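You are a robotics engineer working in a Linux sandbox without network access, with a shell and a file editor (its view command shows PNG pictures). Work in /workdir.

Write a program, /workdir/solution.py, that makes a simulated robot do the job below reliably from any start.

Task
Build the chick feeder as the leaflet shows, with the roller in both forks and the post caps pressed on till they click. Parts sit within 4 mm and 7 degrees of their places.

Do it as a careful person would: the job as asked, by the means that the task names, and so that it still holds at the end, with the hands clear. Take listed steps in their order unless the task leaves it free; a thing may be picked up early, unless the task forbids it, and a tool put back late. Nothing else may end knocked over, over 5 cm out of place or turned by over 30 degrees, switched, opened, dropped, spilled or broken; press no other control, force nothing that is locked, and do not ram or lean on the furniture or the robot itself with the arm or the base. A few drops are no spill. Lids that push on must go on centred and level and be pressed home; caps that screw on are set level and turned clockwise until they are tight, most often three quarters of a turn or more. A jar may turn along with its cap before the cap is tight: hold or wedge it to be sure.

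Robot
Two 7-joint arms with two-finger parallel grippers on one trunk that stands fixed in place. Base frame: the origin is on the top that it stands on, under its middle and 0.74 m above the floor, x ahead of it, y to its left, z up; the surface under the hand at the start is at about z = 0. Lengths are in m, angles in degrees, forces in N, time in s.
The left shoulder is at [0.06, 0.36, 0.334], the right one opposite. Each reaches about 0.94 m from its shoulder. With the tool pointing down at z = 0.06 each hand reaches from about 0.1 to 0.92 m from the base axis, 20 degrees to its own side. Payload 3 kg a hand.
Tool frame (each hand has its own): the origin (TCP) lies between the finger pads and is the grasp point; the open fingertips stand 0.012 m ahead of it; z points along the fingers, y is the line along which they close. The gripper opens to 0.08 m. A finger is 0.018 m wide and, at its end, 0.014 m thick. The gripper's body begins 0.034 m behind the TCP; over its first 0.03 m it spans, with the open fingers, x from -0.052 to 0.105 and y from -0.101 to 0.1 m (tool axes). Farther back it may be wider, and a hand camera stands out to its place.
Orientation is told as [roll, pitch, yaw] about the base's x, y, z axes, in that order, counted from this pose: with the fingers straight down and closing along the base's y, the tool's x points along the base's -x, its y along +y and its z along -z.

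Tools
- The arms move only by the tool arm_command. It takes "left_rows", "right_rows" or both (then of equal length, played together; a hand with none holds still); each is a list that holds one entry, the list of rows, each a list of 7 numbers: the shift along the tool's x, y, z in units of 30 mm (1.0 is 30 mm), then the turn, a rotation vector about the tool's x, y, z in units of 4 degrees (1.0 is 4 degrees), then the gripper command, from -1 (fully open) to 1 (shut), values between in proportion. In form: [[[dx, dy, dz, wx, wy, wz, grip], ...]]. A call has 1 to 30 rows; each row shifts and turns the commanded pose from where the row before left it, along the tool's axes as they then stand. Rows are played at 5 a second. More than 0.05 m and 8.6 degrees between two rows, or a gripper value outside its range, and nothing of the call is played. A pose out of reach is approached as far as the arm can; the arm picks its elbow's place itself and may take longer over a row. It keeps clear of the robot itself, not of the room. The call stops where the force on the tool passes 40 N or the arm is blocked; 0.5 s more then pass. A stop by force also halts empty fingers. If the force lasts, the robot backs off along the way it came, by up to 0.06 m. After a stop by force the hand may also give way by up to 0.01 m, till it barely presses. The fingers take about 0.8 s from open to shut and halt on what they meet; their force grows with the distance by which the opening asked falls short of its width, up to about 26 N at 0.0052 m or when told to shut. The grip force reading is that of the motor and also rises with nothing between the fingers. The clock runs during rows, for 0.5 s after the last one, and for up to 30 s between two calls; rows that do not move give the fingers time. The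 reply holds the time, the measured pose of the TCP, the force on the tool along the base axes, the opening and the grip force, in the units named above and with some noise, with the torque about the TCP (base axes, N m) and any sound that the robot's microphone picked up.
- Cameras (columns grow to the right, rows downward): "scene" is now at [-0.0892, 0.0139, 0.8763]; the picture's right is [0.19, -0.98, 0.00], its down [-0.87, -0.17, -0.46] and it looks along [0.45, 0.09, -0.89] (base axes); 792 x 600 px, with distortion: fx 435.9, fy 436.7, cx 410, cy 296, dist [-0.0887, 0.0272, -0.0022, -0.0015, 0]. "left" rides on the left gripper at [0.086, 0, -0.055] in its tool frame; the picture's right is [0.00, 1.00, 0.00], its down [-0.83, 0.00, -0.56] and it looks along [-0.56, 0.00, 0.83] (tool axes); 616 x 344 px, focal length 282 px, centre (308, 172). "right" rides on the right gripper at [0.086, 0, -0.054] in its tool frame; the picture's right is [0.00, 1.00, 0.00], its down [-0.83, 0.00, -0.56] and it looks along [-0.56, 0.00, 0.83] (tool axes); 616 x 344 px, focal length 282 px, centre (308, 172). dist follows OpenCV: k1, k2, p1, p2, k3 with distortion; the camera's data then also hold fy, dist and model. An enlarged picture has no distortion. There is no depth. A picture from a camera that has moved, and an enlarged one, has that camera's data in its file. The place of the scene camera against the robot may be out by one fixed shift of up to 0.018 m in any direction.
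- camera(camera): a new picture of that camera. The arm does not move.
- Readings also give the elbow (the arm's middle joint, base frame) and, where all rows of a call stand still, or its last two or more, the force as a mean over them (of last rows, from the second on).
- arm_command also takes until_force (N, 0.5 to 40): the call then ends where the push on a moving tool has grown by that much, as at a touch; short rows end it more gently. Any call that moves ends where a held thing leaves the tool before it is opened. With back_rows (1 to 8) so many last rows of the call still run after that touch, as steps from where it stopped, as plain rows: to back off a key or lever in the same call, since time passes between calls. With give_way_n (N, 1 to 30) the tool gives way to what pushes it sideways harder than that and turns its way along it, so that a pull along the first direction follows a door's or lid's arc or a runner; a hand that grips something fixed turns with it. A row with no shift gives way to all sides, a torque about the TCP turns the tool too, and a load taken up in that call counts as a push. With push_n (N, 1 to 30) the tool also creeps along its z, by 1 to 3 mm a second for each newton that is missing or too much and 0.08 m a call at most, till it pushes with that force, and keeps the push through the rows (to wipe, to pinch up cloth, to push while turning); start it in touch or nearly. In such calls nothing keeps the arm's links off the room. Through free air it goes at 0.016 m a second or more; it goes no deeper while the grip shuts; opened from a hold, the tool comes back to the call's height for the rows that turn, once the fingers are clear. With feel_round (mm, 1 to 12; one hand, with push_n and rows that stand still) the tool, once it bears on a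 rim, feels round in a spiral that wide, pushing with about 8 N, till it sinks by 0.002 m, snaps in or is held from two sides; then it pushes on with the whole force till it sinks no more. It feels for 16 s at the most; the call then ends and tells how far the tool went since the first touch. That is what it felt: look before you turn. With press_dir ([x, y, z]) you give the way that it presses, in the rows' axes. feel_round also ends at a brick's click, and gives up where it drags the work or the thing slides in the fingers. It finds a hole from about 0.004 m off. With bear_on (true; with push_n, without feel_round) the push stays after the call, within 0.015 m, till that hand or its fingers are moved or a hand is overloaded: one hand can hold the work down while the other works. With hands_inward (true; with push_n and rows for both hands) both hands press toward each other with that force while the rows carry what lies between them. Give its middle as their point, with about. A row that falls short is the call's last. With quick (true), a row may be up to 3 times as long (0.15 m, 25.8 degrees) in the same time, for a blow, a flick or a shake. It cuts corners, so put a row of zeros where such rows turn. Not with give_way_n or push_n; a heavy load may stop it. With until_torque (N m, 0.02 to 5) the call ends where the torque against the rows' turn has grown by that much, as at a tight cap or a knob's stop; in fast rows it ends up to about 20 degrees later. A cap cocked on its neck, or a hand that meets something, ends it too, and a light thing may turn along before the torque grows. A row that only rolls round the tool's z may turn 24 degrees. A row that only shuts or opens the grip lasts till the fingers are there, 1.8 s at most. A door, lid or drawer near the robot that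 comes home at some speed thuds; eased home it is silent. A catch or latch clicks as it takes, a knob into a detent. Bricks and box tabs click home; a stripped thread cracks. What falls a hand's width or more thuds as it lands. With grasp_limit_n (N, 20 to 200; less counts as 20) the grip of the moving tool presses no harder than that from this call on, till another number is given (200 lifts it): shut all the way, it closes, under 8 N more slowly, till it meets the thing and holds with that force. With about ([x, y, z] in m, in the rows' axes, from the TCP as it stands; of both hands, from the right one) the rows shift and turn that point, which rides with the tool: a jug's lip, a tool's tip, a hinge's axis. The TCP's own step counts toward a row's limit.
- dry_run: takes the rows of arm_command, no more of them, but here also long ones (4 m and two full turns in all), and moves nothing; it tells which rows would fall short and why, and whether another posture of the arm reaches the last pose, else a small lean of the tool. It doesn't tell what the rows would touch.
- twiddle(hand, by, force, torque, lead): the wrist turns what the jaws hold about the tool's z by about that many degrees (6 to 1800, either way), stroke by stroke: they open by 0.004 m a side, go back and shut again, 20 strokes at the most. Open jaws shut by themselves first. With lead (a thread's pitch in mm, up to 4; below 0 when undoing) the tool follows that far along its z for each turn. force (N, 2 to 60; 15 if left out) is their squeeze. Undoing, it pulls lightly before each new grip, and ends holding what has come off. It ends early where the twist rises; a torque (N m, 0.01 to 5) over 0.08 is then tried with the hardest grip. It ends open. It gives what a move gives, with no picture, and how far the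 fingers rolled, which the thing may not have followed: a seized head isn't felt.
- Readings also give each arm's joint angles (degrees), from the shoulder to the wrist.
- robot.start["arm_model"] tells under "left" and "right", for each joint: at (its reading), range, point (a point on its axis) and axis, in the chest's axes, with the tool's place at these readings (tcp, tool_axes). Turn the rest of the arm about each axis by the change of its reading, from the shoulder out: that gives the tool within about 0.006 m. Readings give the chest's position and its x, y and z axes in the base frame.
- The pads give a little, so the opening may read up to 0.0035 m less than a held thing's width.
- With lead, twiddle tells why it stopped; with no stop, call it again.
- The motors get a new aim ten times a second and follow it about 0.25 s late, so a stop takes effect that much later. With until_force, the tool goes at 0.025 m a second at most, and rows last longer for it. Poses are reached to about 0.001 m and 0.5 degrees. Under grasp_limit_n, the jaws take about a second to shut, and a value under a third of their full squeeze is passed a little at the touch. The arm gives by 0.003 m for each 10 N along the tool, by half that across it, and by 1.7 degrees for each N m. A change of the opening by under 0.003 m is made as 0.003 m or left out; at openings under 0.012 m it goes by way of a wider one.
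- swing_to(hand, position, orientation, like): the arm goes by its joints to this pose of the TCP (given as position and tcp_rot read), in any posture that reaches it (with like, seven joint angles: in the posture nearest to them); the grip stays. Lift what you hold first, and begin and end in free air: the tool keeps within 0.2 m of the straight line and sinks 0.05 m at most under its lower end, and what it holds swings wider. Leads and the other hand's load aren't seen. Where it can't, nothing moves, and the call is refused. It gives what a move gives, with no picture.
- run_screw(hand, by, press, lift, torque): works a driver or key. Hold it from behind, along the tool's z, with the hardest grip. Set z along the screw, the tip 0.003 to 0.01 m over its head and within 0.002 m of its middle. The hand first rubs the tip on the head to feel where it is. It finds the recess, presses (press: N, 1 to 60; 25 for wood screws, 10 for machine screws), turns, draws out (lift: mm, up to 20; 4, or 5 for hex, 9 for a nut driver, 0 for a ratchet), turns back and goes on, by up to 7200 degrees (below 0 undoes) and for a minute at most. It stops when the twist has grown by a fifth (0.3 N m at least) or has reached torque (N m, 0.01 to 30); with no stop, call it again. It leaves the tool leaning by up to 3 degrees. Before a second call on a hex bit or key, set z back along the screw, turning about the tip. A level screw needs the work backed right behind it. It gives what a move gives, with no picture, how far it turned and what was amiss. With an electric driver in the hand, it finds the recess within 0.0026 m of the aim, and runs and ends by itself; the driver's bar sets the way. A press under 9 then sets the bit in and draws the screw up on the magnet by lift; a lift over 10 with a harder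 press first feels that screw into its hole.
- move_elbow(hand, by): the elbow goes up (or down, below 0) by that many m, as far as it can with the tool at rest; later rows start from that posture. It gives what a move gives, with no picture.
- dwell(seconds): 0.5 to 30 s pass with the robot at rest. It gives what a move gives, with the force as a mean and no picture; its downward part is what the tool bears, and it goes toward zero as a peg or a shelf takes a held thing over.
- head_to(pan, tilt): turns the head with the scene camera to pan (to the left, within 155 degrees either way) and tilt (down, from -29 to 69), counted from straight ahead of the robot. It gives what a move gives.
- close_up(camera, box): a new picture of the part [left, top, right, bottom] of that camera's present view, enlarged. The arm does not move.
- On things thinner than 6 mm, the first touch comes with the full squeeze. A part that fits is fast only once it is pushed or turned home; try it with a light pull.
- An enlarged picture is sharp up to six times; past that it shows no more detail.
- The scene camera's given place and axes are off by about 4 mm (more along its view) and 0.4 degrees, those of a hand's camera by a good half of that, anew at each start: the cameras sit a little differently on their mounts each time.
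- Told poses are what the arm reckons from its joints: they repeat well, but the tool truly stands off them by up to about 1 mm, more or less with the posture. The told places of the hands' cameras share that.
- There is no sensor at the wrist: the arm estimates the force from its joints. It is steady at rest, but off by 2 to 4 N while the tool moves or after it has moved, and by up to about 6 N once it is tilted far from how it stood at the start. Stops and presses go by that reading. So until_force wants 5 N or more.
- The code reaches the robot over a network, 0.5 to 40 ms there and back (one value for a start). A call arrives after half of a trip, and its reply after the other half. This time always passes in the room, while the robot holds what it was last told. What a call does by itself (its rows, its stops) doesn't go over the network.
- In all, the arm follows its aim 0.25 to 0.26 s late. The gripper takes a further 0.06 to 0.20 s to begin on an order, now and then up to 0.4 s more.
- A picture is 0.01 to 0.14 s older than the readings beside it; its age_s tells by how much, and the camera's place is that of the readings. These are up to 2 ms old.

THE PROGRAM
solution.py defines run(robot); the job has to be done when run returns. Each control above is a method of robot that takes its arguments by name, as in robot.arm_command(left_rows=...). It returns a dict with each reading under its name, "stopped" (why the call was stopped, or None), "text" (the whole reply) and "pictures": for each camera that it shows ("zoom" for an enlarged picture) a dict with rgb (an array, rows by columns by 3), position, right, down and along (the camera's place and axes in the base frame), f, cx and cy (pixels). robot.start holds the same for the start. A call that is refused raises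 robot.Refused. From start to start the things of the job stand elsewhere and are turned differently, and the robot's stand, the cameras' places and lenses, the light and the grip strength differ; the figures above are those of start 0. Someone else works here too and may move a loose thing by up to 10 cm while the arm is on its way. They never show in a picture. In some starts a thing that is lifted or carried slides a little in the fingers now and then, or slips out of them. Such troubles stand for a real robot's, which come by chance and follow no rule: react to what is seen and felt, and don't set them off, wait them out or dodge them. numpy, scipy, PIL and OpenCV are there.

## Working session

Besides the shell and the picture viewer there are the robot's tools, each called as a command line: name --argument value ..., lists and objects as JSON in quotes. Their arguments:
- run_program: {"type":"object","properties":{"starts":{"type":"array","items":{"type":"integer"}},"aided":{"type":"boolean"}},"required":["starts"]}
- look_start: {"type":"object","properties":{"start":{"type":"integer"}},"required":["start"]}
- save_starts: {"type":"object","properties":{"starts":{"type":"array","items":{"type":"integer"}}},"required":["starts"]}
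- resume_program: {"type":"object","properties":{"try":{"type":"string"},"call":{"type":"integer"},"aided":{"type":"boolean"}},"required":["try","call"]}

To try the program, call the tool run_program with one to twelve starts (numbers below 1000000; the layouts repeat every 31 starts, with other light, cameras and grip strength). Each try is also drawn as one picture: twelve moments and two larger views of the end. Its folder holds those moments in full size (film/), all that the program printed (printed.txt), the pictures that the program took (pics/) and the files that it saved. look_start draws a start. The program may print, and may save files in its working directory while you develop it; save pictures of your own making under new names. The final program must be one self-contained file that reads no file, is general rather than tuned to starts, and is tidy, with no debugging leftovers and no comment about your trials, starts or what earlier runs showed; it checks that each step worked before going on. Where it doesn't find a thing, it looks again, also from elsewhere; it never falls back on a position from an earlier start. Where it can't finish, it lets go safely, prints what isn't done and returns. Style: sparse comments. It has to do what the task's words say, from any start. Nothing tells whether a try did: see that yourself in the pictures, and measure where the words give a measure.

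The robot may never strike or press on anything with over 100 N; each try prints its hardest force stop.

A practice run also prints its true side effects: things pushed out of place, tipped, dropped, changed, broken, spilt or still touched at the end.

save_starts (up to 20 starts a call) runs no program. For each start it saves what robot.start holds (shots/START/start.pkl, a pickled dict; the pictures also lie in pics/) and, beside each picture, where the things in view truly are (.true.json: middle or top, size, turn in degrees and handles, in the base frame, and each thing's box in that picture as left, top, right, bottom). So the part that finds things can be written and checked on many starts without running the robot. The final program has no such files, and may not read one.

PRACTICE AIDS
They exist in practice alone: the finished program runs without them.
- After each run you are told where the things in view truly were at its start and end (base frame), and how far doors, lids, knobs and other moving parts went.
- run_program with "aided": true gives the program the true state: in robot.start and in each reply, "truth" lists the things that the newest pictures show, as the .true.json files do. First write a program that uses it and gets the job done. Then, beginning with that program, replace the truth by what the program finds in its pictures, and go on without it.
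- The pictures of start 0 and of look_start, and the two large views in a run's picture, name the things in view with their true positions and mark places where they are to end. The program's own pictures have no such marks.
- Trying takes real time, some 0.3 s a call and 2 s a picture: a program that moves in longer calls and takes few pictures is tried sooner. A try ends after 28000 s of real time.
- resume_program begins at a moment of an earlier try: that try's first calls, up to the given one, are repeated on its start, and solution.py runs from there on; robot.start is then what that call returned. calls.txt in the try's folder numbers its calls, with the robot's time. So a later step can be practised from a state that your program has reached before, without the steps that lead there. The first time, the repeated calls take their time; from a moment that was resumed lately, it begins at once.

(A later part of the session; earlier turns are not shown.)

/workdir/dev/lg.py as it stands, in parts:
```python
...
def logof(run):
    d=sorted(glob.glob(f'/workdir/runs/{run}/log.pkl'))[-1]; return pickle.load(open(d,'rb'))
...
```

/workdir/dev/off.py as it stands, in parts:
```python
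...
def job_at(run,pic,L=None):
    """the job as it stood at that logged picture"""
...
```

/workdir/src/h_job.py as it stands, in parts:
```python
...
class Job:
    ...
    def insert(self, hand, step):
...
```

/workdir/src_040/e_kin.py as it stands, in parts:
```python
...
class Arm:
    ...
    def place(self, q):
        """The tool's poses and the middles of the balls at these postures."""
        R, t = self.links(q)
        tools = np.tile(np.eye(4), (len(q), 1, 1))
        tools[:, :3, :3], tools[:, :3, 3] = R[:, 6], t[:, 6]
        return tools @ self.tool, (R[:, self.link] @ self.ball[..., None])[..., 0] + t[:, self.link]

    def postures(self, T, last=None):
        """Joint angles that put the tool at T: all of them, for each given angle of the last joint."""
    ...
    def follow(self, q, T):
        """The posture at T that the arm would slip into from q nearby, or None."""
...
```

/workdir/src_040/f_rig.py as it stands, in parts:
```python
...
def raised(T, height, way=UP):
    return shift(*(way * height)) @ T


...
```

```bash
cd /workdir && sed -n 112,160p runs/043_start113/log.txt | cut -c1-420; sed -n 295,300p runs/043_start113/calls.txt | cut -c1-400
```

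```text
  sight pic 94 0.60 0.61 [0.22 0.07 -0.13][0.09 -0.23 1.14] err[0.2 0.6 -0.8] tilt 0
  #251 t=352 arm_c l {'until_force': 7} [375.2 480.5 135.4] F [1.7, 1.5, 0.4] w 0.044  
  sight pic 95 0.54 0.58 [-0.22 -0.09 0.09][-0.03 0.04 0.42] err[-0.0 0.5 -0.7] tilt 0
  held [25.5] hold vs nominal [1.25 0.39 -0.52][-0.17 0.61 -0.00]
  DROP post 0.41 [381.8 483.0 135.9][-0.1 -0.0 91.2]
  #260 t=361 arm_c l {} [381.7 483.1 268.3] F [3.4, 0.0, -1.4] w 0.0315  ['heard: thud']
  !! Dropped test drop
  RETRIEVE post pic 103 [375.2 480.6 2.8][-0.2 -0.0 91.2] None
  tumbled 2 0.80 [380.4 479.5 33.7][141.3 -82.5 -148.6] err[22.9 -3.1 0.4] tilt 100
  tumbled 3 0.76 [384.9 479.3 26.6][93.5 -78.1 -101.4] err[27.1 -2.6 -0.3] tilt 100
  tumbled 4 0.78 [237.1 499.5 18.4][82.6 -7.5 82.6] err[22.2 -3.0 1.6] tilt 100
  tumbled 5 0.76 [237.1 502.1 20.5][82.7 -14.2 81.9] err[22.0 -2.2 3.4] tilt 100
  tumbled 6 0.77 [236.6 501.7 21.4][83.8 -12.0 81.7] err[21.7 -2.4 3.0] tilt 100
  tumbled 7 0.78 [236.6 501.7 21.4][83.8 -12.0 81.7] err[21.7 -2.4 3.0] tilt 100
  fallen post pic 108 views 7 0.67 [0.65 0.77 0.59 0.66 0.59 0.74 0.73] [355.9 480.1 38.3][100.3 1.6 -99.4] err[-0.4 0.1 -0.7] tilt 100 cpu 3.2
  REVIEWED t=412 pic 109 [('post', '[373 403 3]'), ('roller', '[340 335 15]'), ('cap', '[310 -279 0]'), ('cap', '[184 -52 0]'), ('divider', '[294 -125 2]'), ('post', '[356 480 38]')] missing []
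  relay 5.7 cpu 8.1
#283 t=412 PICK post left cost 5.7 tool [0.0 1.9 29.7][0.0 85.3 90.0] part [355.9 480.1 38.3][100.3 1.6 -99.4]
  #287 t=433 swing l {} [326.7 484.2 120.0] F [1.5, 1.0, 1.3] w 0.0435  ['posture off 10: [62.5, -20.0, -77.9, 160.0, 123.4, -17.2, -153.3] vs [  63.  -23.  -77.  162.  114.  -19. -143.]']
  sight pic 109 0.70 0.70 [-0.07 0.04 0.66][0.04 -0.28 0.01] err[-0.4 0.1 -0.3] tilt 100
  sight pic 110 0.77 0.69 [0.07 -0.08 -0.69][0.15 0.32 0.01] err[-0.5 0.1 -0.6] tilt 100
  #292 t=438 arm_c l {'until_force': 7} [327.1 485.0 35.2] F [1.3, 1.5, -0.1] w 0.0435  
  sight pic 111 0.82 0.82 [-0.72 0.12 -0.07][0.26 -0.19 0.07] err[-1.1 0.2 -0.9] tilt 100
  held [25.5] hold vs nominal [-0.32 0.04 -1.62][0.19 -0.06 -0.10]
#297 t=443 OVER post right cost 0.6 tool [0.0 0.0 133.0][0.0 -0.0 -90.0] part [355.2 480.1 38.2][100.4 2.1 -99.3]
  #298 t=446 swing l {} [363.7 437.2 98.1] F [-6.5, 4.7, 0.5] w 0.0255 stopped (left hand): the force on the tool passed its limit at 57 N (the readings are from after the ['stops so far: 1, the hardest at 57 N', 'posture off 155: [98.2, 18.3, -93.9, 168.2, 79.5, 17.9, -66.3] vs [ 23.  -8.  16. 135.  43.  25.  89.]']
  !! Trouble the left arm was stopped on its way
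  #299 t=450 swing l {} [325.9 485.6 73.0] F [-0.1, -0.2, -1.7] w 0.0255  ['stops so far: 1, the hardest at 57 N']
  #300 t=454 arm_c l {'until_force': 6} [327.0 484.3 33.4] F [1.2, -1.1, 1.6] w 0.0255 stopped in row 22 (left hand): the force on the tool changed by as much as was asked; the commanded  ['stops so far: 1, the hardest at 57 N']
  #301 t=456 arm_c l {} [327.0 484.4 33.3] F [1.3, -0.8, 1.4] w 0.0395  ['stops so far: 1, the hardest at 57 N']
  #302 t=457 arm_c l {} [326.0 484.4 93.5] F [2.0, 2.4, -0.9] w 0.0395  ['stops so far: 1, the hardest at 57 N']
  #303 t=460 swing l {} [21.1 719.2 77.7] F [3.2, 1.8, -0.4] w 0.0395  ['stops so far: 1, the hardest at 57 N']
  #304 t=462 swing l {} [473.2 628.0 359.4] F [4.3, 0.7, 1.8] w 0.0395  ['stops so far: 1, the hardest at 57 N']
  #305 t=465 swing l {} [449.5 359.9 600.5] F [1.3, 0.0, -1.8] w 0.0395  ['stops so far: 1, the hardest at 57 N']
  RETRIEVE post pic 119 [356.0 479.3 38.2][100.4 2.0 -99.4] None
  #313 t=472 swing l {} [234.1 525.2 239.7] F [0.5, -0.5, 0.5] w 0.0395  ['stops so far: 1, the hardest at 57 N']
  tumbled 2 0.77 [357.9 477.8 37.3][99.7 -2.2 -100.2] err[1.5 -1.0 -1.0] tilt 100
  #315 t=478 swing l {} [345.3 434.5 251.8] F [0.6, -1.0, 0.0] w 0.0395  ['stops so far: 1, the hardest at 57 N']
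  tumbled 3 0.71 [357.4 477.9 39.2][101.3 0.8 -99.6] err[1.4 -1.0 -1.0] tilt 100
  #317 t=484 swing l {} [302.6 572.8 239.5] F [0.1, 0.1, -0.9] w 0.0395  ['stops so far: 1, the hardest at 57 N']
  tumbled 4 0.76 [358.0 478.5 38.4][100.7 0.2 -99.4] err[1.7 -0.9 -1.0] tilt 100
  #319 t=492 swing l {} [262.8 457.4 285.8] F [-0.5, 0.0, 0.0] w 0.0395  ['stops so far: 1, the hardest at 57 N']
  tumbled 5 0.77 [359.0 478.2 39.9][101.0 8.1 -98.5] err[2.9 -0.4 0.2] tilt 100
  #321 t=500 swing l {} [369.9 461.6 241.9] F [0.5, -0.1, 0.3] w 0.0395  ['stops so far: 1, the hardest at 57 N']
  tumbled 6 0.77 [356.6 478.7 41.3][102.4 8.2 -98.4] err[0.9 0.2 -0.1] tilt 100
  #323 t=508 swing l {} [261.9 575.2 247.5] F [2.0, -0.7, -0.6] w 0.0395  ['stops so far: 1, the hardest at 57 N']
  tumbled 7 0.79 [357.5 479.5 39.1][100.7 7.3 -98.3] err[1.3 0.5 -0.2] tilt 100
  fallen post pic 124 views 7 0.64 [0.81 0.73 0.57 0.59 0.53 0.70 0.63] [356.5 478.9 37.8][100.4 2.0 -99.3] err[0.2 -0.0 -1.3] tilt 100 cpu 2.9
  REVIEWED t=508 pic 125 [('post', '[373 403 3]'), ('roller', '[340 335 15]'), ('cap', '[310 -279 0]'), ('cap', '[184 -52 0]'), ('divider', '[294 -125 2]'), ('post', '[356 479 38]')] missing []
295 440.2 s arm_command
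296 441.7 s arm_command
297 443.0 s arm_command
298 446.1 s swing_to
299 449.5 s swing_to
300 454.4 s arm_command
```

```bash
cd /workdir && cat src/e_kin.py; cat dev/off.py
```

```text
# ---------------------------------------------------------------- the arms' geometry

CAMERA = pose((0.0855, 0, -0.0545), np.array([[0, -0.8273, -0.5617], [1, 0, 0], [0, -0.5617, 0.8273]]))
PALM = Shape("palm", [box(22, 103, (-64, -33)), box(32, 103, (-108, -64)), box((-54, -20), 18, (-80, -40)),
                      box(25, 92, (-148, -108)), box(44, 44, (-200, -100))])
BOOM = Shape("boom", [box((74, 110), 17, (-84, -48)), box((20, 80), 8, (-100, -66))])
FINGER = Shape("finger", [box(9, (0, 14), (-9, 12)), box(10, (6, 20), (-20, -9)), box(11, (10, 27), (-34, -20))])
FOOT = Shape("foot", [box((-155, 22), 97, (0, 30)), box((-150, 52), 72, (0, 100)), box((-100, 72), 45, (0, 145))])
MAST = Shape("mast", [box(50, 25, (0, 48)), box(25, 50, (0, 48)), box(39, 39, (0, 80)), box((-130, 76), 27, (75, 116))],
             rods=[(np.array([0, 0, 0.11]), np.array([-0.17, 0, 0.78]), 20 * MM)])
HEAD = Shape("head", [box((-220, -20), 90, (780, 950))])
KNUCKLE = Shape("knuckle", [box(52, 52, 52)])


def hand_at(T, width, boom=True):
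    fingers = [(FINGER, T @ side @ shift(y=width / 2)) for side in (np.eye(4), HALF_TURN[0])]
    return fingers + [(PALM, T)] + [(BOOM, T)] * boom


def beads(placed):
    """Middles and radii of balls that roughly fill the shapes."""
    middles, radii = [], []
    for shape, T in placed:
        for frame, half in shape.blocks:
            counts = np.ceil(half / max(1.3 * half.min(), 12 * MM)).astype(int)
            cells = itertools.product(*((2 * np.arange(n) + 1) / n - 1 for n in counts))
            middles.append(carry(T @ frame, np.array(list(cells)) * half))
            radii.append(np.full(counts.prod(), 0.85 * np.linalg.norm(half / counts)))
    return np.vstack(middles), np.concatenate(radii)


def rolls(axis, angles):
    """Rotations about one axis, or one axis each, by many angles."""
    return Rotation.from_rotvec(axis * np.asarray(angles)[:, None]).as_matrix()


def dot(a, b):
    return (a * b).sum(-1)


def angle_about(axis, u, v):
    return np.arctan2(dot(axis, np.cross(u, v)), dot(u, v) - dot(axis, u) * dot(axis, v))


def angles_for(axis, u, v, value):
    """The two turns of u about the axis after which u . v has that value; NaN where there are none."""
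    fixed = dot(axis, u) * dot(axis, v)
    ratio = (value - fixed) / np.maximum(np.hypot(dot(axis, np.cross(u, v)), dot(u, v) - fixed), 1e-9)
    swing = np.where(np.abs(ratio) <= 1, np.arccos(np.clip(ratio, -1, 1)), np.nan)
    return angle_about(axis, u, v)[:, None] + swing[:, None] * (-1, 1)


class Arm:
    """Forward and inverse kinematics of one arm, with balls that wrap its links. Angles in degrees."""

    def __init__(self, model, chest):
        self.at = np.array(model["at"], float)
        self.low, self.high = np.array(model["range"], float).T
        self.point = carry(chest, model["point"])
        self.axis = unit(np.array(model["axis"]) @ chest[:3, :3].T)
        self.tool = chest @ pose(model["tcp"], Rotation.from_matrix(np.array(model["tool_axes"]).T).as_matrix())
        shoulder, top, elbow, wrist = self.point[[0, 2, 3, 4]]
        back = self.axis[4] * np.sign(self.axis[4] @ (elbow - wrist))
        balls = [(0, shoulder - UP * d, 0.06) for d in (0.16, 0.09)]
        balls += [(1, shoulder + self.axis[1] * d, 0.066) for d in (-0.06, 0, 0.06)]
        balls += [(1, shoulder + (top - shoulder) * k, 0.06) for k in (0.3, 0.55, 0.8)]
        self.trunk = len(balls)
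        balls += [(2, elbow + self.axis[3] * d, 0.062) for d in (-0.05, 0.05)]
        balls += [(3, wrist + back * d, 0.06) for d in (0.34, 0.27, 0.2)]
        self.wrist = len(balls)
        balls += [(4, wrist + back * d + self.axis[5] * s, 0.048) for d in (0.13, 0.06, 0) for s in (-0.06, 0.06)]
        balls += [(5, wrist, 0.055)] + [(6, carry(self.tool, (0, 0, z)), 0.052) for z in (-0.25, -0.2)]
        self.link, self.ball, self.radius = (np.array(column) for column in zip(*balls))

    def links(self, q):
        R, t, motions = np.tile(np.eye(3), (len(q), 1, 1)), np.zeros((len(q), 3)), []
        for point, axis, angle in zip(self.point, self.axis, ((q - self.at) * DEG).T):
            step = rolls(axis, angle)
            t = t + (R @ (point - step @ point)[..., None])[..., 0]
            R = R @ step
            motions.append((R, t))
        return np.stack([R for R, _ in motions], 1), np.stack([t for _, t in motions], 1)

    def place(self, q):
        """The tool's poses and the middles of the balls at these postures."""
        R, t = self.links(q)
        tools = np.tile(np.eye(4), (len(q), 1, 1))
        tools[:, :3, :3], tools[:, :3, 3] = R[:, 6], t[:, 6]
        return tools @ self.tool, (R[:, self.link] @ self.ball[..., None])[..., 0] + t[:, self.link]

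    def postures(self, T, last=None):
        """Joint angles that put the tool at T: all of them, for each given angle of the last joint."""
        a, (shoulder, elbow, wrist, flange) = self.axis, self.point[[0, 3, 4, 6]]
        last = np.arange(self.low[6] + 2, self.high[6], 1.0) if last is None else last
        moved = T @ inverse(self.tool)
        undo = rolls(a[6], (self.at[6] - last) * DEG)
        s = {"q7": (last - self.at[6]) * DEG, "hand": moved[:3, :3] @ undo,
             "reach": carry(moved, undo @ (wrist - flange) + flange) - shoulder}

        def branch(name, angles):
            rows, columns = np.nonzero(np.isfinite(angles))
            s.update({key: value[rows] for key, value in s.items()})
            s[name] = angles[rows, columns]
            return len(rows)

        fore, upper = wrist - elbow, shoulder - elbow
        value = (fore @ fore + upper @ upper - dot(s["reach"], s["reach"])) / 2
        if not branch("q4", angles_for(a[3], np.tile(fore, (len(last), 1)), upper, value)):
            return np.zeros((0, 7))
        s["bend"] = rolls(a[3], s["q4"])
        bent, way = unit(s["bend"] @ fore - upper), unit(s["reach"])
        hinge = unit(np.cross(bent, way))
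        s["aim"] = rolls(hinge, angle_about(hinge, bent, way))
        if not branch("swivel", angles_for(way, s["aim"] @ s["bend"] @ a[4], s["hand"] @ a[5], a[4] @ a[5])):
            return np.zeros((0, 7))
        s["arm"] = rolls(unit(s["reach"]), s["swivel"]) @ s["aim"]
        lean = np.clip(s["arm"] @ a[2] @ a[0], -0.999999, 0.999999)
        if not branch("q2", angles_for(a[1], np.tile(a[2], (len(lean), 1)), a[0], lean)):
            return np.zeros((0, 7))
        second = rolls(a[1], s["q2"])
        q1 = angle_about(a[0], second @ a[2], s["arm"] @ a[2])
        q3 = angle_about(a[2], a[1], (rolls(a[0], q1) @ second).transpose(0, 2, 1) @ s["arm"] @ a[1])
        rest = (s["arm"] @ s["bend"]).transpose(0, 2, 1) @ s["hand"]
        q5 = angle_about(a[4], a[5], rest @ a[5])
        q6 = angle_about(a[5], a[4], rolls(a[4], -q5) @ rest @ a[4])
        q = np.column_stack([q1, s["q2"], q3, s["q4"], q5, q6, s["q7"]]) / DEG + self.at
        q = (q - self.low) % 360 + self.low
        return q[self.slack(q).min(1) > 1.5]

    def slack(self, q):
        return np.minimum(q - self.low, self.high - q)

    def strain(self, q):
        """Low for postures well inside the joints' ranges, with the elbow up and the wrist plain."""
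        tight = np.maximum(0, 1 - self.slack(q) / (35, 25, 35, 15, 35, 25, 30))
        return 4 * (tight ** 2).sum(1) + (q[:, 2] / 90) ** 2 + (q[:, 4] / 120) ** 2 + (q[:, 0] / 170) ** 2

    def follow(self, q, T):
        """The posture at T that the arm would slip into from q nearby, or None."""
        options = self.postures(T, q[6] + 30 * np.linspace(-1, 1, 121) ** 3 + np.linspace(-6, 6, 121))
        if not len(options):
            return None
        change = np.abs(options - q)
        best = np.argmin(((change / 25) ** 2).sum(1) + self.strain(options))
        return options[best] if change[best].max() < 40 else None
from lg import *
import re
class FakeRobot:
    Refused=Exception
    def __init__(s,st): s.start=st
ALL={s.name:s for s in (BASE,TROUGH,DIVIDER,HOOP,POST,ROLLER,CAP,LEAFLET,STAND)}; ALL.update({'rack '+k.name:v for k,v in RACKS.items()})
def job_at(run,pic,L=None):
    """the job as it stood at that logged picture"""
    L=L or logof(run); e=L[pic]; d=sorted(glob.glob(f'/workdir/runs/{run}/log.pkl'))[-1][:-7]
    calls=sorted(int(re.findall(r'state_(\d+)',f)[0]) for f in glob.glob(d+'state_*.pkl')); c=max([x for x in calls if x<=e['call']] or calls[:1])
    st=pickle.load(open(d+'state_%d.pkl'%c,'rb'))
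    j=Job(FakeRobot(start(0))); rig=j.rig; j.room=r=Room(rig.trunk,st['low'],st['high']); j.planner=Planner(rig,r); r.base=e['base']; r.fixed=[(ALL[n] if isinstance(n,str) else Shape('fixture',n),T) for n,T in st['fixed']]
    for n,T,b,h in e['parts']:
        p=Part(ALL[n],T,None); p.rest=None if b else LOOKS[p.shape].rest[2,3]; p.built,p.held=b,h; r.parts.append(p)
        if b: min((s for s in j.steps if s.shape is p.shape),key=lambda s:apart(r.base@s.place,T)[0]).part=p
    for h in rig.hands:
        h.T,h.width,h.q,n,h.hold=e['hands'][h.name]; h.aim=h.T
        h.part=next((p for p in r.parts if p.held and p.shape.name==n),None)
    vars(rig.mounts).update(st['mounts']); rig.balance=st['balance']
    return j
```

```bash
cd /workdir && grep -h "posture off" runs/03[2-9]*/log.txt runs/04*/log.txt | grep -o "posture off [0-9]*" | awk '{b=int($3/10)*10; c[b]++} END{for(k in c) print k, c[k]}' | sort -n; grep -c swing_to runs/03[2-9]*/calls.txt runs/04*/calls.txt | awk -F: '{s+=$2} END{print s}'; grep "posture off \([4-9][0-9]\|[0-9][0-9][0-9]\)" runs/03[2-9]*/log.txt runs/04*/log.txt | sed 's/F \[.*posture/posture/' | cut -c1-230
```

```text
0 58
10 82
20 9
30 1
50 1
70 1
90 1
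150 1
6938
runs/036_start1/log.txt:  #60 t=122 swing r {} [335.6 71.3 244.0] posture off 59: [64.2, 0.5, -6.9, 131.9, 0.1, 47.8, -72.6] vs [  5.   1.  53. 132.  -1.  48. -72.]']
runs/039_start104/log.txt:  #386 t=602 swing l {} [768.6 -92.3 602.6] posture off 90: [26.2, 43.0, 4.9, 35.0, 26.7, 57.1, -57.9] vs [  42.   62.    3.   41.   -1.   64. -148.]']
runs/039_start108/log.txt:  #295 t=478 swing r {} [742.8 -322.4 329.2] posture off 70: [46.4, 40.2, -62.6, 83.1, 41.3, 79.9, 84.7] vs [ 22.  33. -34.  86.  24.  73.  15.]']
runs/043_start113/log.txt:  #298 t=446 swing l {} [363.7 437.2 98.1] posture off 155: [98.2, 18.3, -93.9, 168.2, 79.5, 17.9, -66.3] vs [ 23.  -8.  16. 135.  43.  25.  89.]']
```

```bash
cd /workdir/dev && cat lg.py | head -40; cat > /tmp/t.py <<'E'
import sys; sys.path.insert(0,'/workdir/dev')
from off import *
L=logof('043_start113')
for i in (109,110,111):
    print(i,L[i]['call'],np.round(L[i]['hands']['left'][2],1), fmt(L[i]['hands']['left'][0]))
j=job_at('043_start113',111,L)
h=j.rig.hands[0]
T=raised(h.T,0.085); q=h.q
for z in np.linspace(0,0.085,5): q=h.arm.follow(q,raised(h.T,z)); print(np.round(q))
goal=np.array([23,-8,16,135,43,25,89.])
P=h.arm.place(np.linspace(q,goal,9))[0]
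for p in P: print(fmt(p))
stop=np.array([98.2, 18.3, -93.9, 168.2, 79.5, 17.9, -66.3]); print('stop',fmt(h.arm.place(stop[None])[0][0]))
print(h.arm.low,h.arm.high)
E
python3 /tmp/t.py
```

```text
from truth import *
import sys
SH={s.name:s for s in (BASE,TROUGH,DIVIDER,HOOP,POST,ROLLER,CAP)}
_arms=None
def logof(run):
    d=sorted(glob.glob(f'/workdir/runs/{run}/log.pkl'))[-1]; return pickle.load(open(d,'rb'))
def viewof(e):
    global _arms
    if _arms is None:
        st=start(0); chest=pose(st["chest position"], np.array(st["chest axes"]).T); _arms={n:Arm(st['arm_model'][n],chest) for n in HANDS}
    p=dict(e,rgb=cv2.imdecode(e['jpg'],1)); cam=e['cam']; B=[(MAST,np.eye(4))]+[(FOOT,shift(0.06,y)) for y in(-.36,.36)]
    for n,(T,w,q,_,_) in e['hands'].items():
        B+=hand_at(T,w,boom=cam!=n)
        if cam!=n: B+=[(KNUCKLE,shift(*b)) for b in _arms[n].place(q[None])[1][0]]
    return View(p,cam,e['mend'][cam],B,e['balance'].get(cam,1.0))
def things_of(e):
    P=[(SH[n],T) for n,T,b,h in e['parts'] or [] if not h]+([(BASE,e['base'])] if e['base'] is not None else [])
    H=[(SH[n],T@hold) for T,w,q,n,hold in e['hands'].values() if n]
    return P,H
if __name__=='__main__':
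    L=logof(sys.argv[1]); ims=[]; over=sys.argv[2][-1]=='o'
    for k in sys.argv[4:]:
        e=L[int(k)]; v=viewof(e); im=v.rgb.copy(); P,H=things_of(e)
        if over:
            for sh,T in P+H: im=draw(v,sh,T,[x for x in P+H if x[1] is not T],im,(255,255,0) if any(T is t for _,t in H) else (255,0,255))
        if im.shape[0]>400: im=cv2.resize(im,None,fx=400/im.shape[0],fy=400/im.shape[0],interpolation=cv2.INTER_AREA)
        cv2.putText(im,k+' '+e['tag'],(5,20),0,0.6,(255,255,0),1); ims.append(im)
    show(ims,int(sys.argv[2].rstrip('o')),float(sys.argv[3]))
109 288 [  62.5  -20.   -77.9  160.   123.4  -17.2 -153.3] [326.7 484.2 120. ] [178.4  14.9 170.1]
110 290 [ 122.2   -7.5 -137.5  159.9  125.8   -0.1 -151.7] [327.1 484.8  71.1] [178.2  15.2 170.1]
111 293 [ 142.9  -15.4 -163.5  154.2  145.5    3.4 -176.7] [327.1 485.   35.2] [178.2  15.1 170.1]
[ 138.  -16. -160.  153.  149.    3. -182.]
[ 128.  -12. -148.  156.  142.   -0. -173.]
[ 103.  -10. -121.  157.  136.   -4. -166.]
[  77.  -13.  -95.  158.  135.  -10. -166.]
[  62.  -17.  -80.  158.  133.  -15. -164.]
[327.05 485.02 120.19] [178.2  15.1 170.1]
[403.24 479.7  154.79] [-177.31   25.64 -174.89]
[472.36 449.44 197.66] [-164.17   31.34 -158.15]
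[527.31 395.96 242.44] [-148.43   28.34 -142.82]
[563.01 324.08 283.2 ] [-137.49   17.8  -133.33]
[576.93 240.8  315.51] [-133.44    3.41 -128.52]
[569.18 153.98 337.12] [-135.9   -11.54 -124.08]
[542.27  70.99 348.  ] [-144.86  -24.   -115.69]
[500.5   -2.44 350.04] [-159.35  -30.58 -101.15]
stop [363.39 437.08  98.01] [-178.85    9.2  -174.33]
[-164.  -99. -164.    6. -164.  -33. -209.] [164.  99. 164. 174. 164. 179. 119.]
```

```bash
cd /workdir/dev && cat > /tmp/t.py <<'E'
import sys; sys.path.insert(0,'/workdir/dev')
from off import *
L=logof('043_start113')
j=job_at('043_start113',111,L)
h=j.rig.hands[0]
T=raised(h.T,0.085); goal=np.array([23,-8,16,135,43,25,89.])
opts=h.arm.postures(T); opts=opts[(opts[:,0]>40)&(opts[:,4]>90)]
for q in opts[::max(1,len(opts)//14)]:
    P=h.arm.place(np.linspace(q,goal,21))[0][:,:3,3]
    bow=np.linalg.norm(P-np.linspace(P[0],P[-1],21),axis=1).max()
    print(np.round(q),'bow %.3f sink %.3f'%(bow,P[0,2]-P[:,2].min()))
E
python3 /tmp/t.py
```

```text
[  66.  -12.  -92.  153.  162.  -14. -200.] bow 0.192 sink 0.000
[  65.  -12.  -90.  154.  158.  -14. -195.] bow 0.190 sink 0.000
[  65.  -13.  -88.  154.  154.  -14. -190.] bow 0.188 sink 0.000
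[  64.  -14.  -86.  155.  150.  -14. -185.] bow 0.186 sink 0.000
[  64.  -14.  -84.  155.  146.  -14. -180.] bow 0.184 sink 0.000
[  63.  -15.  -83.  156.  142.  -15. -175.] bow 0.182 sink 0.000
[  63.  -16.  -81.  157.  138.  -15. -170.] bow 0.180 sink 0.000
[  62.  -17.  -80.  158.  134.  -15. -165.] bow 0.178 sink 0.000
[  62.  -18.  -79.  159.  129.  -16. -160.] bow 0.176 sink 0.000
[  62.  -19.  -78.  160.  125.  -16. -155.] bow 0.175 sink 0.000
[  62.  -21.  -77.  161.  120.  -17. -150.] bow 0.174 sink 0.000
[  62.  -22.  -76.  162.  116.  -19. -145.] bow 0.174 sink 0.000
[  63.  -25.  -77.  163.  111.  -21. -140.] bow 0.176 sink 0.000
[  64.  -29.  -77.  164.  105.  -24. -135.] bow 0.183 sink 0.000
[  66.  -37.  -80.  166.   98.  -31. -130.] bow 0.203 sink 0.000
```

```bash
cd /workdir && for s in 114 120; do echo == $s; awk '/DROP cap/{p=1} p' runs/043_start$s/log.txt | grep -v "^  #.*arm_c" | cut -c1-215 | head -${N:-34}; done
```

```text
== 114
  DROP cap 0.56 [312.6 -58.8 175.4][-0.3 -0.1 -79.3]
  !! Dropped test drop
  RETRIEVE cap pic 143 [216.1 -23.8 -0.7][-0.0 -0.0 -65.5] None
  tumbled 2 0.97 [176.4 8.9 28.2][-74.9 -15.7 22.6] err[-6.5 0.7 21.5] tilt 180
  tumbled 3 0.92 [177.9 14.8 18.9][-179.7 -7.6 29.0] err[-0.1 -0.6 1.0] tilt 180
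  tumbled 4 0.91 [177.6 15.3 18.4][179.3 -6.9 28.8] err[-0.4 -0.3 0.5] tilt 180
  fallen cap pic 145 views 4 0.64 [0.71 0.53 0.67 0.63] [178.8 15.8 0.5][-0.5 0.5 -151.9] err[-0.2 -0.3 0.5] tilt 180 cpu 1.2
  REVIEWED t=554 pic 146 [('post', '[375 405 3]'), ('roller', '[341 336 15]'), ('cap', '[358 -426 0]'), ('divider', '[334 218 9]'), ('cap', '[179 16 0]')] missing []
#382 t=554 PICK cap right cost 1.0 tool [0.0 0.0 15.0][0.0 -0.0 0.0] part [178.8 15.7 0.0][0.0 0.0 -151.9]
  sight pic 146 0.76 0.62 [-0.37 0.28 -0.48][0.07 0.03 0.57] err[-0.6 -0.1 -0.5] tilt 180
  sight pic 147 0.84 0.65 [-0.13 0.20 -0.03][0.01 0.02 -0.28] err[-0.7 0.1 -0.5] tilt 180
  sight pic 148 0.69 0.79 [0.18 0.42 0.48][-0.03 -0.08 -0.16] err[-0.5 0.5 -0.0] tilt 180
  held [33.2] hold vs nominal [0.02 -0.01 0.32][0.03 0.35 0.73]
  measure pic 149 sup [0.86 0.00] [73 86 87] dhold [-1.54 0.12 -2.53][0.01 1.55 0.20] vs seat [-0.92 1.10 50.68][-0.15 1.72 0.46] dbase [-0.17 0.26 0.01] err[-0.8 0.3 -1.4] tilt 179
  measure pic 151 sup [0.86 0.00] [86 86 81] dhold [-0.15 0.10 -0.06][0.01 0.06 0.16] vs seat [0.47 -0.22 12.26][0.18 0.02 0.33] dbase [-0.12 0.18 0.01] err[-1.3 0.1 -1.8] tilt 179
  lower ->7.2 (entry 8) True
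  enter 0 False -0.7
  measure pic 153 sup [0.90 0.00] [90 90 90] dhold [0.02 -0.01 -0.15][0.01 -0.19 0.11] vs seat [0.36 -0.70 8.73][-0.02 0.01 0.27] dbase [0.24 0.16 -0.02] err[-1.5 0.5 -1.3] tilt 179
  watch 1 t=602
  measure pic 155 sup [0.86 0.00 0.54] [58 73 73] dhold [1.36 0.05 1.02][0.01 -0.23 -0.12] vs seat [1.35 0.13 13.18][0.22 -0.24 0.17] dbase [-0.13 -0.15 -0.06] err[-0.4 0.7 -0.9] tilt 179
  lower ->8.0 (entry 8) True
  enter 1 False 3.7
  measure pic 158 sup [0.76 0.62] [72 75 73] dhold [0.16 -0.09 0.33][0.05 -0.17 -0.18] vs seat [-1.98 -1.88 13.82][9.53 -10.20 -0.68] dbase [0.20 -0.27 0.05] err[0.8 0.7 -0.5] tilt 166
  watch 1 t=621
  measure pic 160 sup [0.85 0.00 0.56] [73 73 73] dhold [-0.07 0.05 -0.14][-0.02 0.05 -0.05] vs seat [-0.13 -0.61 11.48][0.24 0.20 -0.07] dbase [-0.37 0.32 -0.04] err[0.2 0.9 -0.6] tilt 180
  lower ->8.0 (entry 8) True
  enter 2 False 0.3
  measure pic 163 sup [0.87 0.00] [87 87 89] dhold [-0.30 0.00 -0.32][-0.00 0.12 0.10] vs seat [-0.75 -0.23 9.14][-0.17 0.10 0.11] dbase [0.23 -0.11 -0.03] err[-0.3 1.1 -0.9] tilt 179
  watch 1 t=641
  measure pic 165 sup [0.86 0.00 0.48] [70 71 72] dhold [0.13 -0.01 0.14][-0.01 0.00 -0.02] vs seat [0.01 -0.24 11.65][-0.18 -0.01 0.19] dbase [0.04 0.00 -0.06] err[-0.2 1.1 -0.5] tilt 179
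  lower ->7.9 (entry 8) True
  enter 3 False 3.7
  measure pic 168 sup [0.75 0.63] [71 73 73] dhold [0.18 -0.05 0.25][0.03 -0.19 -0.11] vs seat [-2.00 -2.57 13.75][9.76 -9.83 -0.61] dbase [-0.02 -0.21 0.15] err[-0.2 0.9 0.4] tilt 166
  watch 1 t=659
== 120
  DROP cap 0.66 [306.7 -99.2 190.9][1.2 3.9 -113.1]
  !! Dropped test drop
  RETRIEVE cap pic 117 [86.5 -135.3 -0.6][0.1 -0.0 -160.7] None
  tumbled 2 0.90 [299.0 -273.1 6.1][28.3 9.0 -150.4] err[-1.2 2.0 4.9] tilt 180
  tumbled 3 0.89 [298.6 -274.9 4.5][28.7 1.4 -151.5] err[-0.6 0.8 3.4] tilt 180
  tumbled 4 0.88 [298.0 -275.5 4.2][28.5 -1.6 -154.6] err[-0.6 0.5 3.1] tilt 180
  fallen cap pic 119 views 4 0.69 [0.78 0.70 0.56 0.71] [297.6 -272.7 0.6][-2.1 -0.4 26.0] err[0.5 -0.4 0.6] tilt 180 cpu 1.2
  REVIEWED t=364 pic 120 [('post', '[375 405 3]'), ('roller', '[341 336 15]'), ('cap', '[521 -310 0]'), ('divider', '[365 2 66]'), ('cap', '[297 -272 0]')] missing []
#274 t=364 PICK cap left cost 2.2 tool [0.0 0.0 15.0][0.0 -0.0 0.0] part [297.5 -272.4 0.0][0.0 0.0 26.0]
  sight pic 120 0.73 0.58 [-0.20 0.21 0.38][-0.15 -0.10 -0.30] err[0.2 -0.2 0.4] tilt 180
  sight pic 121 0.79 0.60 [0.04 -0.07 -0.03][-0.03 0.06 0.20] err[0.3 -0.2 0.4] tilt 180
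  sight pic 122 0.79 0.76 [0.34 0.30 -0.61][0.15 0.10 0.13] err[0.6 0.0 -0.3] tilt 180
  held [33.0] hold vs nominal [-0.33 -0.03 0.26][0.10 -0.03 -0.06]
  measure pic 123 sup [0.88 0.00] [68 88 88] dhold [1.42 -0.02 -2.66][0.02 0.46 -0.08] vs seat [1.55 -0.13 52.10][-0.09 0.48 0.19] dbase [0.05 -0.10 0.02] err[2.3 -0.4 -2.2] tilt 180
  measure pic 125 sup [0.92 0.00] [92 93 93] dhold [0.19 0.03 -0.07][0.04 -0.13 -0.09] vs seat [-0.03 -0.19 11.47][0.09 -0.10 0.11] dbase [-0.50 0.16 -0.05] err[2.6 -0.1 -1.8] tilt 180
  lower ->6.4 (entry 8) True
  enter 0 False -1.1
  measure pic 127 sup [0.92 0.00] [92 92 93] dhold [0.15 -0.16 -0.04][0.00 -0.06 -0.03] vs seat [-1.32 -0.32 8.44][0.19 0.01 -0.15] dbase [0.60 -0.18 -0.02] err[2.1 -0.1 -1.8] tilt 180
  watch 1 t=406
  measure pic 129 sup [0.90 0.00 0.67] [58 81 81] dhold [-1.86 0.11 1.14][-0.04 0.16 -0.07] vs seat [-1.92 0.10 13.20][0.09 0.09 -0.16] dbase [-0.32 -0.05 -0.08] err[0.0 -0.6 -1.1] tilt 180
  lower ->7.9 (entry 8) True
  enter 1 False -0.2
  measure pic 132 sup [0.92 0.00] [92 92 92] dhold [0.37 -0.06 -0.25][0.01 -0.03 -0.02] vs seat [-1.05 1.51 8.40][-0.16 0.22 0.09] dbase [0.16 -0.16 0.02] err[0.3 -0.6 -0.9] tilt 180
  watch 1 t=427
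  measure pic 134 sup [0.91 0.00 0.65] [81 82 82] dhold [-0.45 -0.02 0.32][-0.07 0.03 -0.12] vs seat [0.53 -0.78 12.76][-0.10 0.41 -0.20] dbase [-0.14 0.19 -0.04] err[0.2 -0.5 -0.7] tilt 180
  lower ->8.1 (entry 8) True
  enter 2 False -0.0
  measure pic 137 sup [0.91 0.00] [91 91 92] dhold [0.50 -0.02 -0.18][0.00 -0.13 0.02] vs seat [-0.61 0.75 8.59][0.10 -0.26 0.31] dbase [0.15 0.04 0.08] err[0.6 0.1 -0.7] tilt 179
  watch 1 t=449
  measure pic 139 sup [0.90 0.00 0.71] [83 83 83] dhold [-0.25 -0.02 0.24][-0.04 0.02 -0.09] vs seat [-0.58 -0.34 12.35][0.02 -0.25 -0.30] dbase [0.07 -0.08 -0.02] err[0.5 -0.1 -0.9] tilt 179
  lower ->8.0 (entry 8) True
  enter 3 False 3.4
  measure pic 142 sup [0.79 0.67] [75 75 74] dhold [0.13 0.04 -0.18][0.02 0.26 -0.02] vs seat [1.81 2.94 13.64][-9.66 10.26 -0.28] dbase [-0.13 0.14 -0.02] err[0.5 -0.4 -1.0] tilt 166
  watch 1 t=468
```

```bash
cd /workdir && cat src/b_shapes.py
```

```text
# ---------------------------------------------------------------- shapes

def box(x, y, z):
    """A box from its extents in mm; one number stands for plus and minus that much."""
    span = np.array([(-e, e) if np.isscalar(e) else sorted(e) for e in (x, y, z)], float) * MM
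    return span.mean(1), (span[:, 1] - span[:, 0]) / 2


def grid(x, y, z):
    """Points in m from coordinates in mm."""
    return np.array(list(itertools.product(*(np.atleast_1d(e) for e in (x, y, z))))) * MM


def box_edges(solid):
    middle, half = solid
    corners = [np.array(s) for s in itertools.product((-1, 1), repeat=3)]
    return [(middle + half * a, middle + half * b)
            for a, b in itertools.combinations(corners, 2) if np.abs(a - b).sum() == 2]


def outline(points, closed=True):
    points = np.array(points, float) * MM
    return list(zip(points, np.roll(points, -1, 0)))[:None if closed else -1]


def rectangle(x, y, z, at=0.0):
    return outline([(at + a * x, b * y, z) for a, b in ((-1, -1), (1, -1), (1, 1), (-1, 1))])


def circle(x, y, z, radius):
    angles = np.arange(10) * np.pi / 5
    radius /= np.cos(np.pi / 10)
    return outline([(x + radius * np.cos(a), y + radius * np.sin(a), z) for a in angles])


def along(a, b, step, margin=0.0):
    length = np.linalg.norm(b - a)
    count = max(1, int(round(length / step)))
    margin = min(margin / length, 0.3)
    return a + np.outer(margin + (1 - 2 * margin) * (np.arange(count) + 0.5) / count, b - a)


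class Shape:
    """A part as boxes and round rods, with the sharp edges and the rounded rims that show in a picture."""

    def __init__(self, name, boxes=(), rods=(), edges=(), rims=(), twins=(), step=4 * MM):
        self.name, self.boxes, self.rods = name, list(boxes), list(rods)
        self.twins = [np.eye(4)] + list(twins)
        lines = [(a, b, 0.0) for a, b in edges] + [(a, b, s * r) for a, b, r in [*rods, *rims] for s in (-1, 1)]
        spots = [along(a, b, step, 0.5 * MM + abs(r) / 2) for a, b, r in lines]
        self.line = np.concatenate([[i] * len(s) for i, s in enumerate(spots)] or [[]]).astype(int)
        self.spots = np.vstack(spots or [np.zeros((0, 3))])
        self.tangent = np.array([unit(b - a) for a, b, _ in lines]).reshape(-1, 3)[self.line]
        self.radius = np.array([r for _, _, r in lines])[self.line]
        self.run = np.array([np.linalg.norm(b - a) / len(s) for (a, b, _), s in zip(lines, spots)])[self.line]

        self.blocks = [(pose(middle), half) for middle, half in self.boxes]
        for a, b, r in self.rods:
            x = unit(b - a)
            y = unit(np.cross(np.eye(3)[np.argmin(np.abs(x))], x))
            frame = pose((a + b) / 2, np.column_stack([x, y, np.cross(x, y)]))
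            self.blocks.append((frame, np.array([np.linalg.norm(b - a) / 2, r, r])))
        signs = np.array(list(itertools.product((-1, 1), repeat=3)))
        self.corners = np.vstack([carry(frame, signs * half) for frame, half in self.blocks])
        self.middle = (self.corners.min(0) + self.corners.max(0)) / 2
        self.half = np.ptp(self.corners, axis=0) / 2
        self.radii = np.sqrt(self.half @ self.half - self.half ** 2)

    def turned(self, T, rotation):
        """The pose T, turned about the middle and in the shape's own axes."""
        return T @ pose(self.middle, rotation[:3, :3]) @ pose(-self.middle)


HOOP_AT = np.arange(-2, 3) * 48.0
HOOP_SPAN = 41.0
DIVIDER_AT = (-24.0, 24.0)
POST_AT = (-143.0, 143.0)
BASE_HEIGHT = 38 * MM
HALF_TURN = [spin(z=180)]


def base_shape():
    """Origin in the middle of the top face, x along the board."""
    edges = rectangle(170, 60, 0) + rectangle(120.8, 28.8, 0)
    for x in POST_AT:
        edges += rectangle(13.4, 13.4, 0, at=x)
    for x, y in itertools.product(HOOP_AT, (-HOOP_SPAN, HOOP_SPAN)):
        edges += circle(x, y, 0, 3.0)
    return Shape("base", [box(170, 60, (-38, 0))], edges=edges, twins=HALF_TURN, step=6 * MM)


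def trough_shape():
    """Origin in the middle of the underside, x along it."""
    boxes = [box(120, 28, (0, 2))]
    edges = box_edges(box(120, 28, (0, 40))) + rectangle(117.8, 25.8, 40)
    for s in (-1, 1):
        boxes += [box(120, (25.8 * s, 28 * s), (0, 40)), box((117.8 * s, 120 * s), 28, (0, 40))]
        for x, k in itertools.product(DIVIDER_AT, (-1, 1)):
            rib = [(3.25, 25.8), (3.25, 21.3), (5.5, 21.3), (5.5, 25.8)]
            edges += outline([(x + k * a, s * b, 38.2) for a, b in rib], closed=False)
    return Shape("trough", boxes, edges=edges, twins=HALF_TURN, step=5 * MM)


def divider_shape():
    """Origin in the middle of the lower edge, x through the plate."""
    plate = box(2.5, 25, (0, 58))
    over = shift(z=58 * MM) @ spin(x=180)
    return Shape("divider", [plate], edges=box_edges(plate), twins=HALF_TURN + [over, over @ spin(z=180)],
                 step=2.5 * MM)


def hoop_shape():
    """Origin between the tips of the legs, y from leg to leg."""
    half = [(0, HOOP_SPAN, 2.5), (0, HOOP_SPAN, 73.2), (0, 21.2, 92.7)]
    path = [(x, -y, z) for x, y, z in half] + half[::-1]
    rods = [(a, b, 2.42 * MM) for a, b in outline(path, closed=False)]
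    rims = [(*grid((-1, 1), y, z), 2.42 * MM) for _, y, z in path]
    return Shape("hoop", rods=rods, rims=rims, twins=HALF_TURN, step=3 * MM)


def post_shape():
    """Origin in the middle of the foot, x along the slot of the fork."""
    slot, root = 4.0, 119.0
    boxes = [box(13, 13, (0, root))] + [box(13, (slot * s, 13 * s), (root, 145)) for s in (-1, 1)]
    face = [(-13, 0), (13, 0), (13, 145), (slot, 145), (slot, root), (-slot, root), (-slot, 145), (-13, 145)]
    edges = [e for x in (-13, 13) for e in outline([(x, y, z) for y, z in face])]
    edges += [e for y, z in face for e in outline([(-13, y, z), (13, y, z)], closed=False)]
    return Shape("post", boxes, edges=edges, twins=HALF_TURN, step=3 * MM)


def roller_shape():
    """Origin in the middle, x along the axle."""
    rods = [(*grid(ends, 0, 0), radius * MM) for ends, radius in (((-128.5, 128.5), 13), ((-153, -128.5), 3), ((128.5, 153), 3))]
    rims = [(a[::-1], b[::-1], rounding * MM) for x, radius, rounding in ((127.5, 11.8, 1.0), (152.5, 2.4, 0.5))
            for side in (-1, 1) for a, b in circle(0, 0, side * x, radius)]
    return Shape("roller", rods=rods, rims=rims, twins=HALF_TURN)


def cap_shape():
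    """Origin in the middle of the open underside."""
    lid = box(17, 17, (0, 18))
    edges = box_edges(lid) + rectangle(13.4, 13.4, 0)
    return Shape("cap", [lid], edges=edges, twins=[spin(z=a) for a in (90, 180, 270)], step=2 * MM)


def leaflet_shape():
    """The printed side: origin in the middle of its lower edge, z up the sheet, x into it."""
    face = outline([(0, -210, 0), (0, 210, 0), (0, 210, 303), (0, -210, 303)])
    return Shape("leaflet", [box((0, 2), 210, (0, 303))], edges=face, step=10 * MM)


BASE, TROUGH, DIVIDER, HOOP = base_shape(), trough_shape(), divider_shape(), hoop_shape()
POST, ROLLER, CAP, LEAFLET = post_shape(), roller_shape(), cap_shape(), leaflet_shape()


def lowest(placed):
    return min(carry(T, shape.corners)[:, 2].min() for shape, T in placed)


class Solids:
    """Boxes in the room, for lines of sight and for clearance."""

    def __init__(self, placed=()):
        blocks = [(T @ frame, half) for shape, T in placed for frame, half in shape.blocks]
        self.axes = np.array([T[:3, :3] for T, _ in blocks]).reshape(-1, 3, 3)
        self.middle = np.array([T[:3, 3] for T, _ in blocks]).reshape(-1, 3)
        self.half = np.array([half for _, half in blocks]).reshape(-1, 3)

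    def local(self, points):
        return (points[None] - self.middle[:, None]) @ self.axes

    def hide(self, eye, points, grow=0.0):
        """Which of the points cannot be seen from the eye."""
        start = self.local(eye[None])
        way = self.local(points) - start
        way[np.abs(way) < 1e-9] = 1e-9
        half = self.half[:, None] + grow
        near, far = (-half - start) / way, (half - start) / way
        enter, leave = np.minimum(near, far).max(2), np.maximum(near, far).min(2)
        return ((enter < leave) & (enter < 1) & (leave > 0)).any(0)

    def distance(self, points):
        """From each point to the nearest box; below zero inside one."""
        if not len(self.half):
            return np.full(len(points), 1.0)
        beyond = np.abs(self.local(points)) - self.half[:, None]
        return (np.linalg.norm(np.maximum(beyond, 0), axis=2) + np.minimum(beyond.max(2), 0)).min(0)

    def gap(self, other):
        """A lower bound of the distance between two sets of boxes."""
        between = other.middle[None] - self.middle[:, None]
        reach = np.linalg.norm(self.half, axis=1)[:, None] + np.linalg.norm(other.half, axis=1)
        rough = np.linalg.norm(between, axis=2) - reach
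        i, j = np.nonzero(rough < 0.06)
        if not len(i):
            return 0.06
        A, B = self.axes[i].transpose(0, 2, 1), other.axes[j].transpose(0, 2, 1)
        crossed = unit(np.cross(A[:, :, None], B[:, None]).reshape(-1, 9, 3) + 1e-9)
        ways = np.concatenate([A, B, crossed], 1)
        gaps = (np.abs(ways @ between[i, j, :, None]) - np.abs(ways @ self.axes[i]) @ self.half[i, :, None]
                - np.abs(ways @ other.axes[j]) @ other.half[j, :, None])
        return min(gaps.max(1).min(), 0.06)
```

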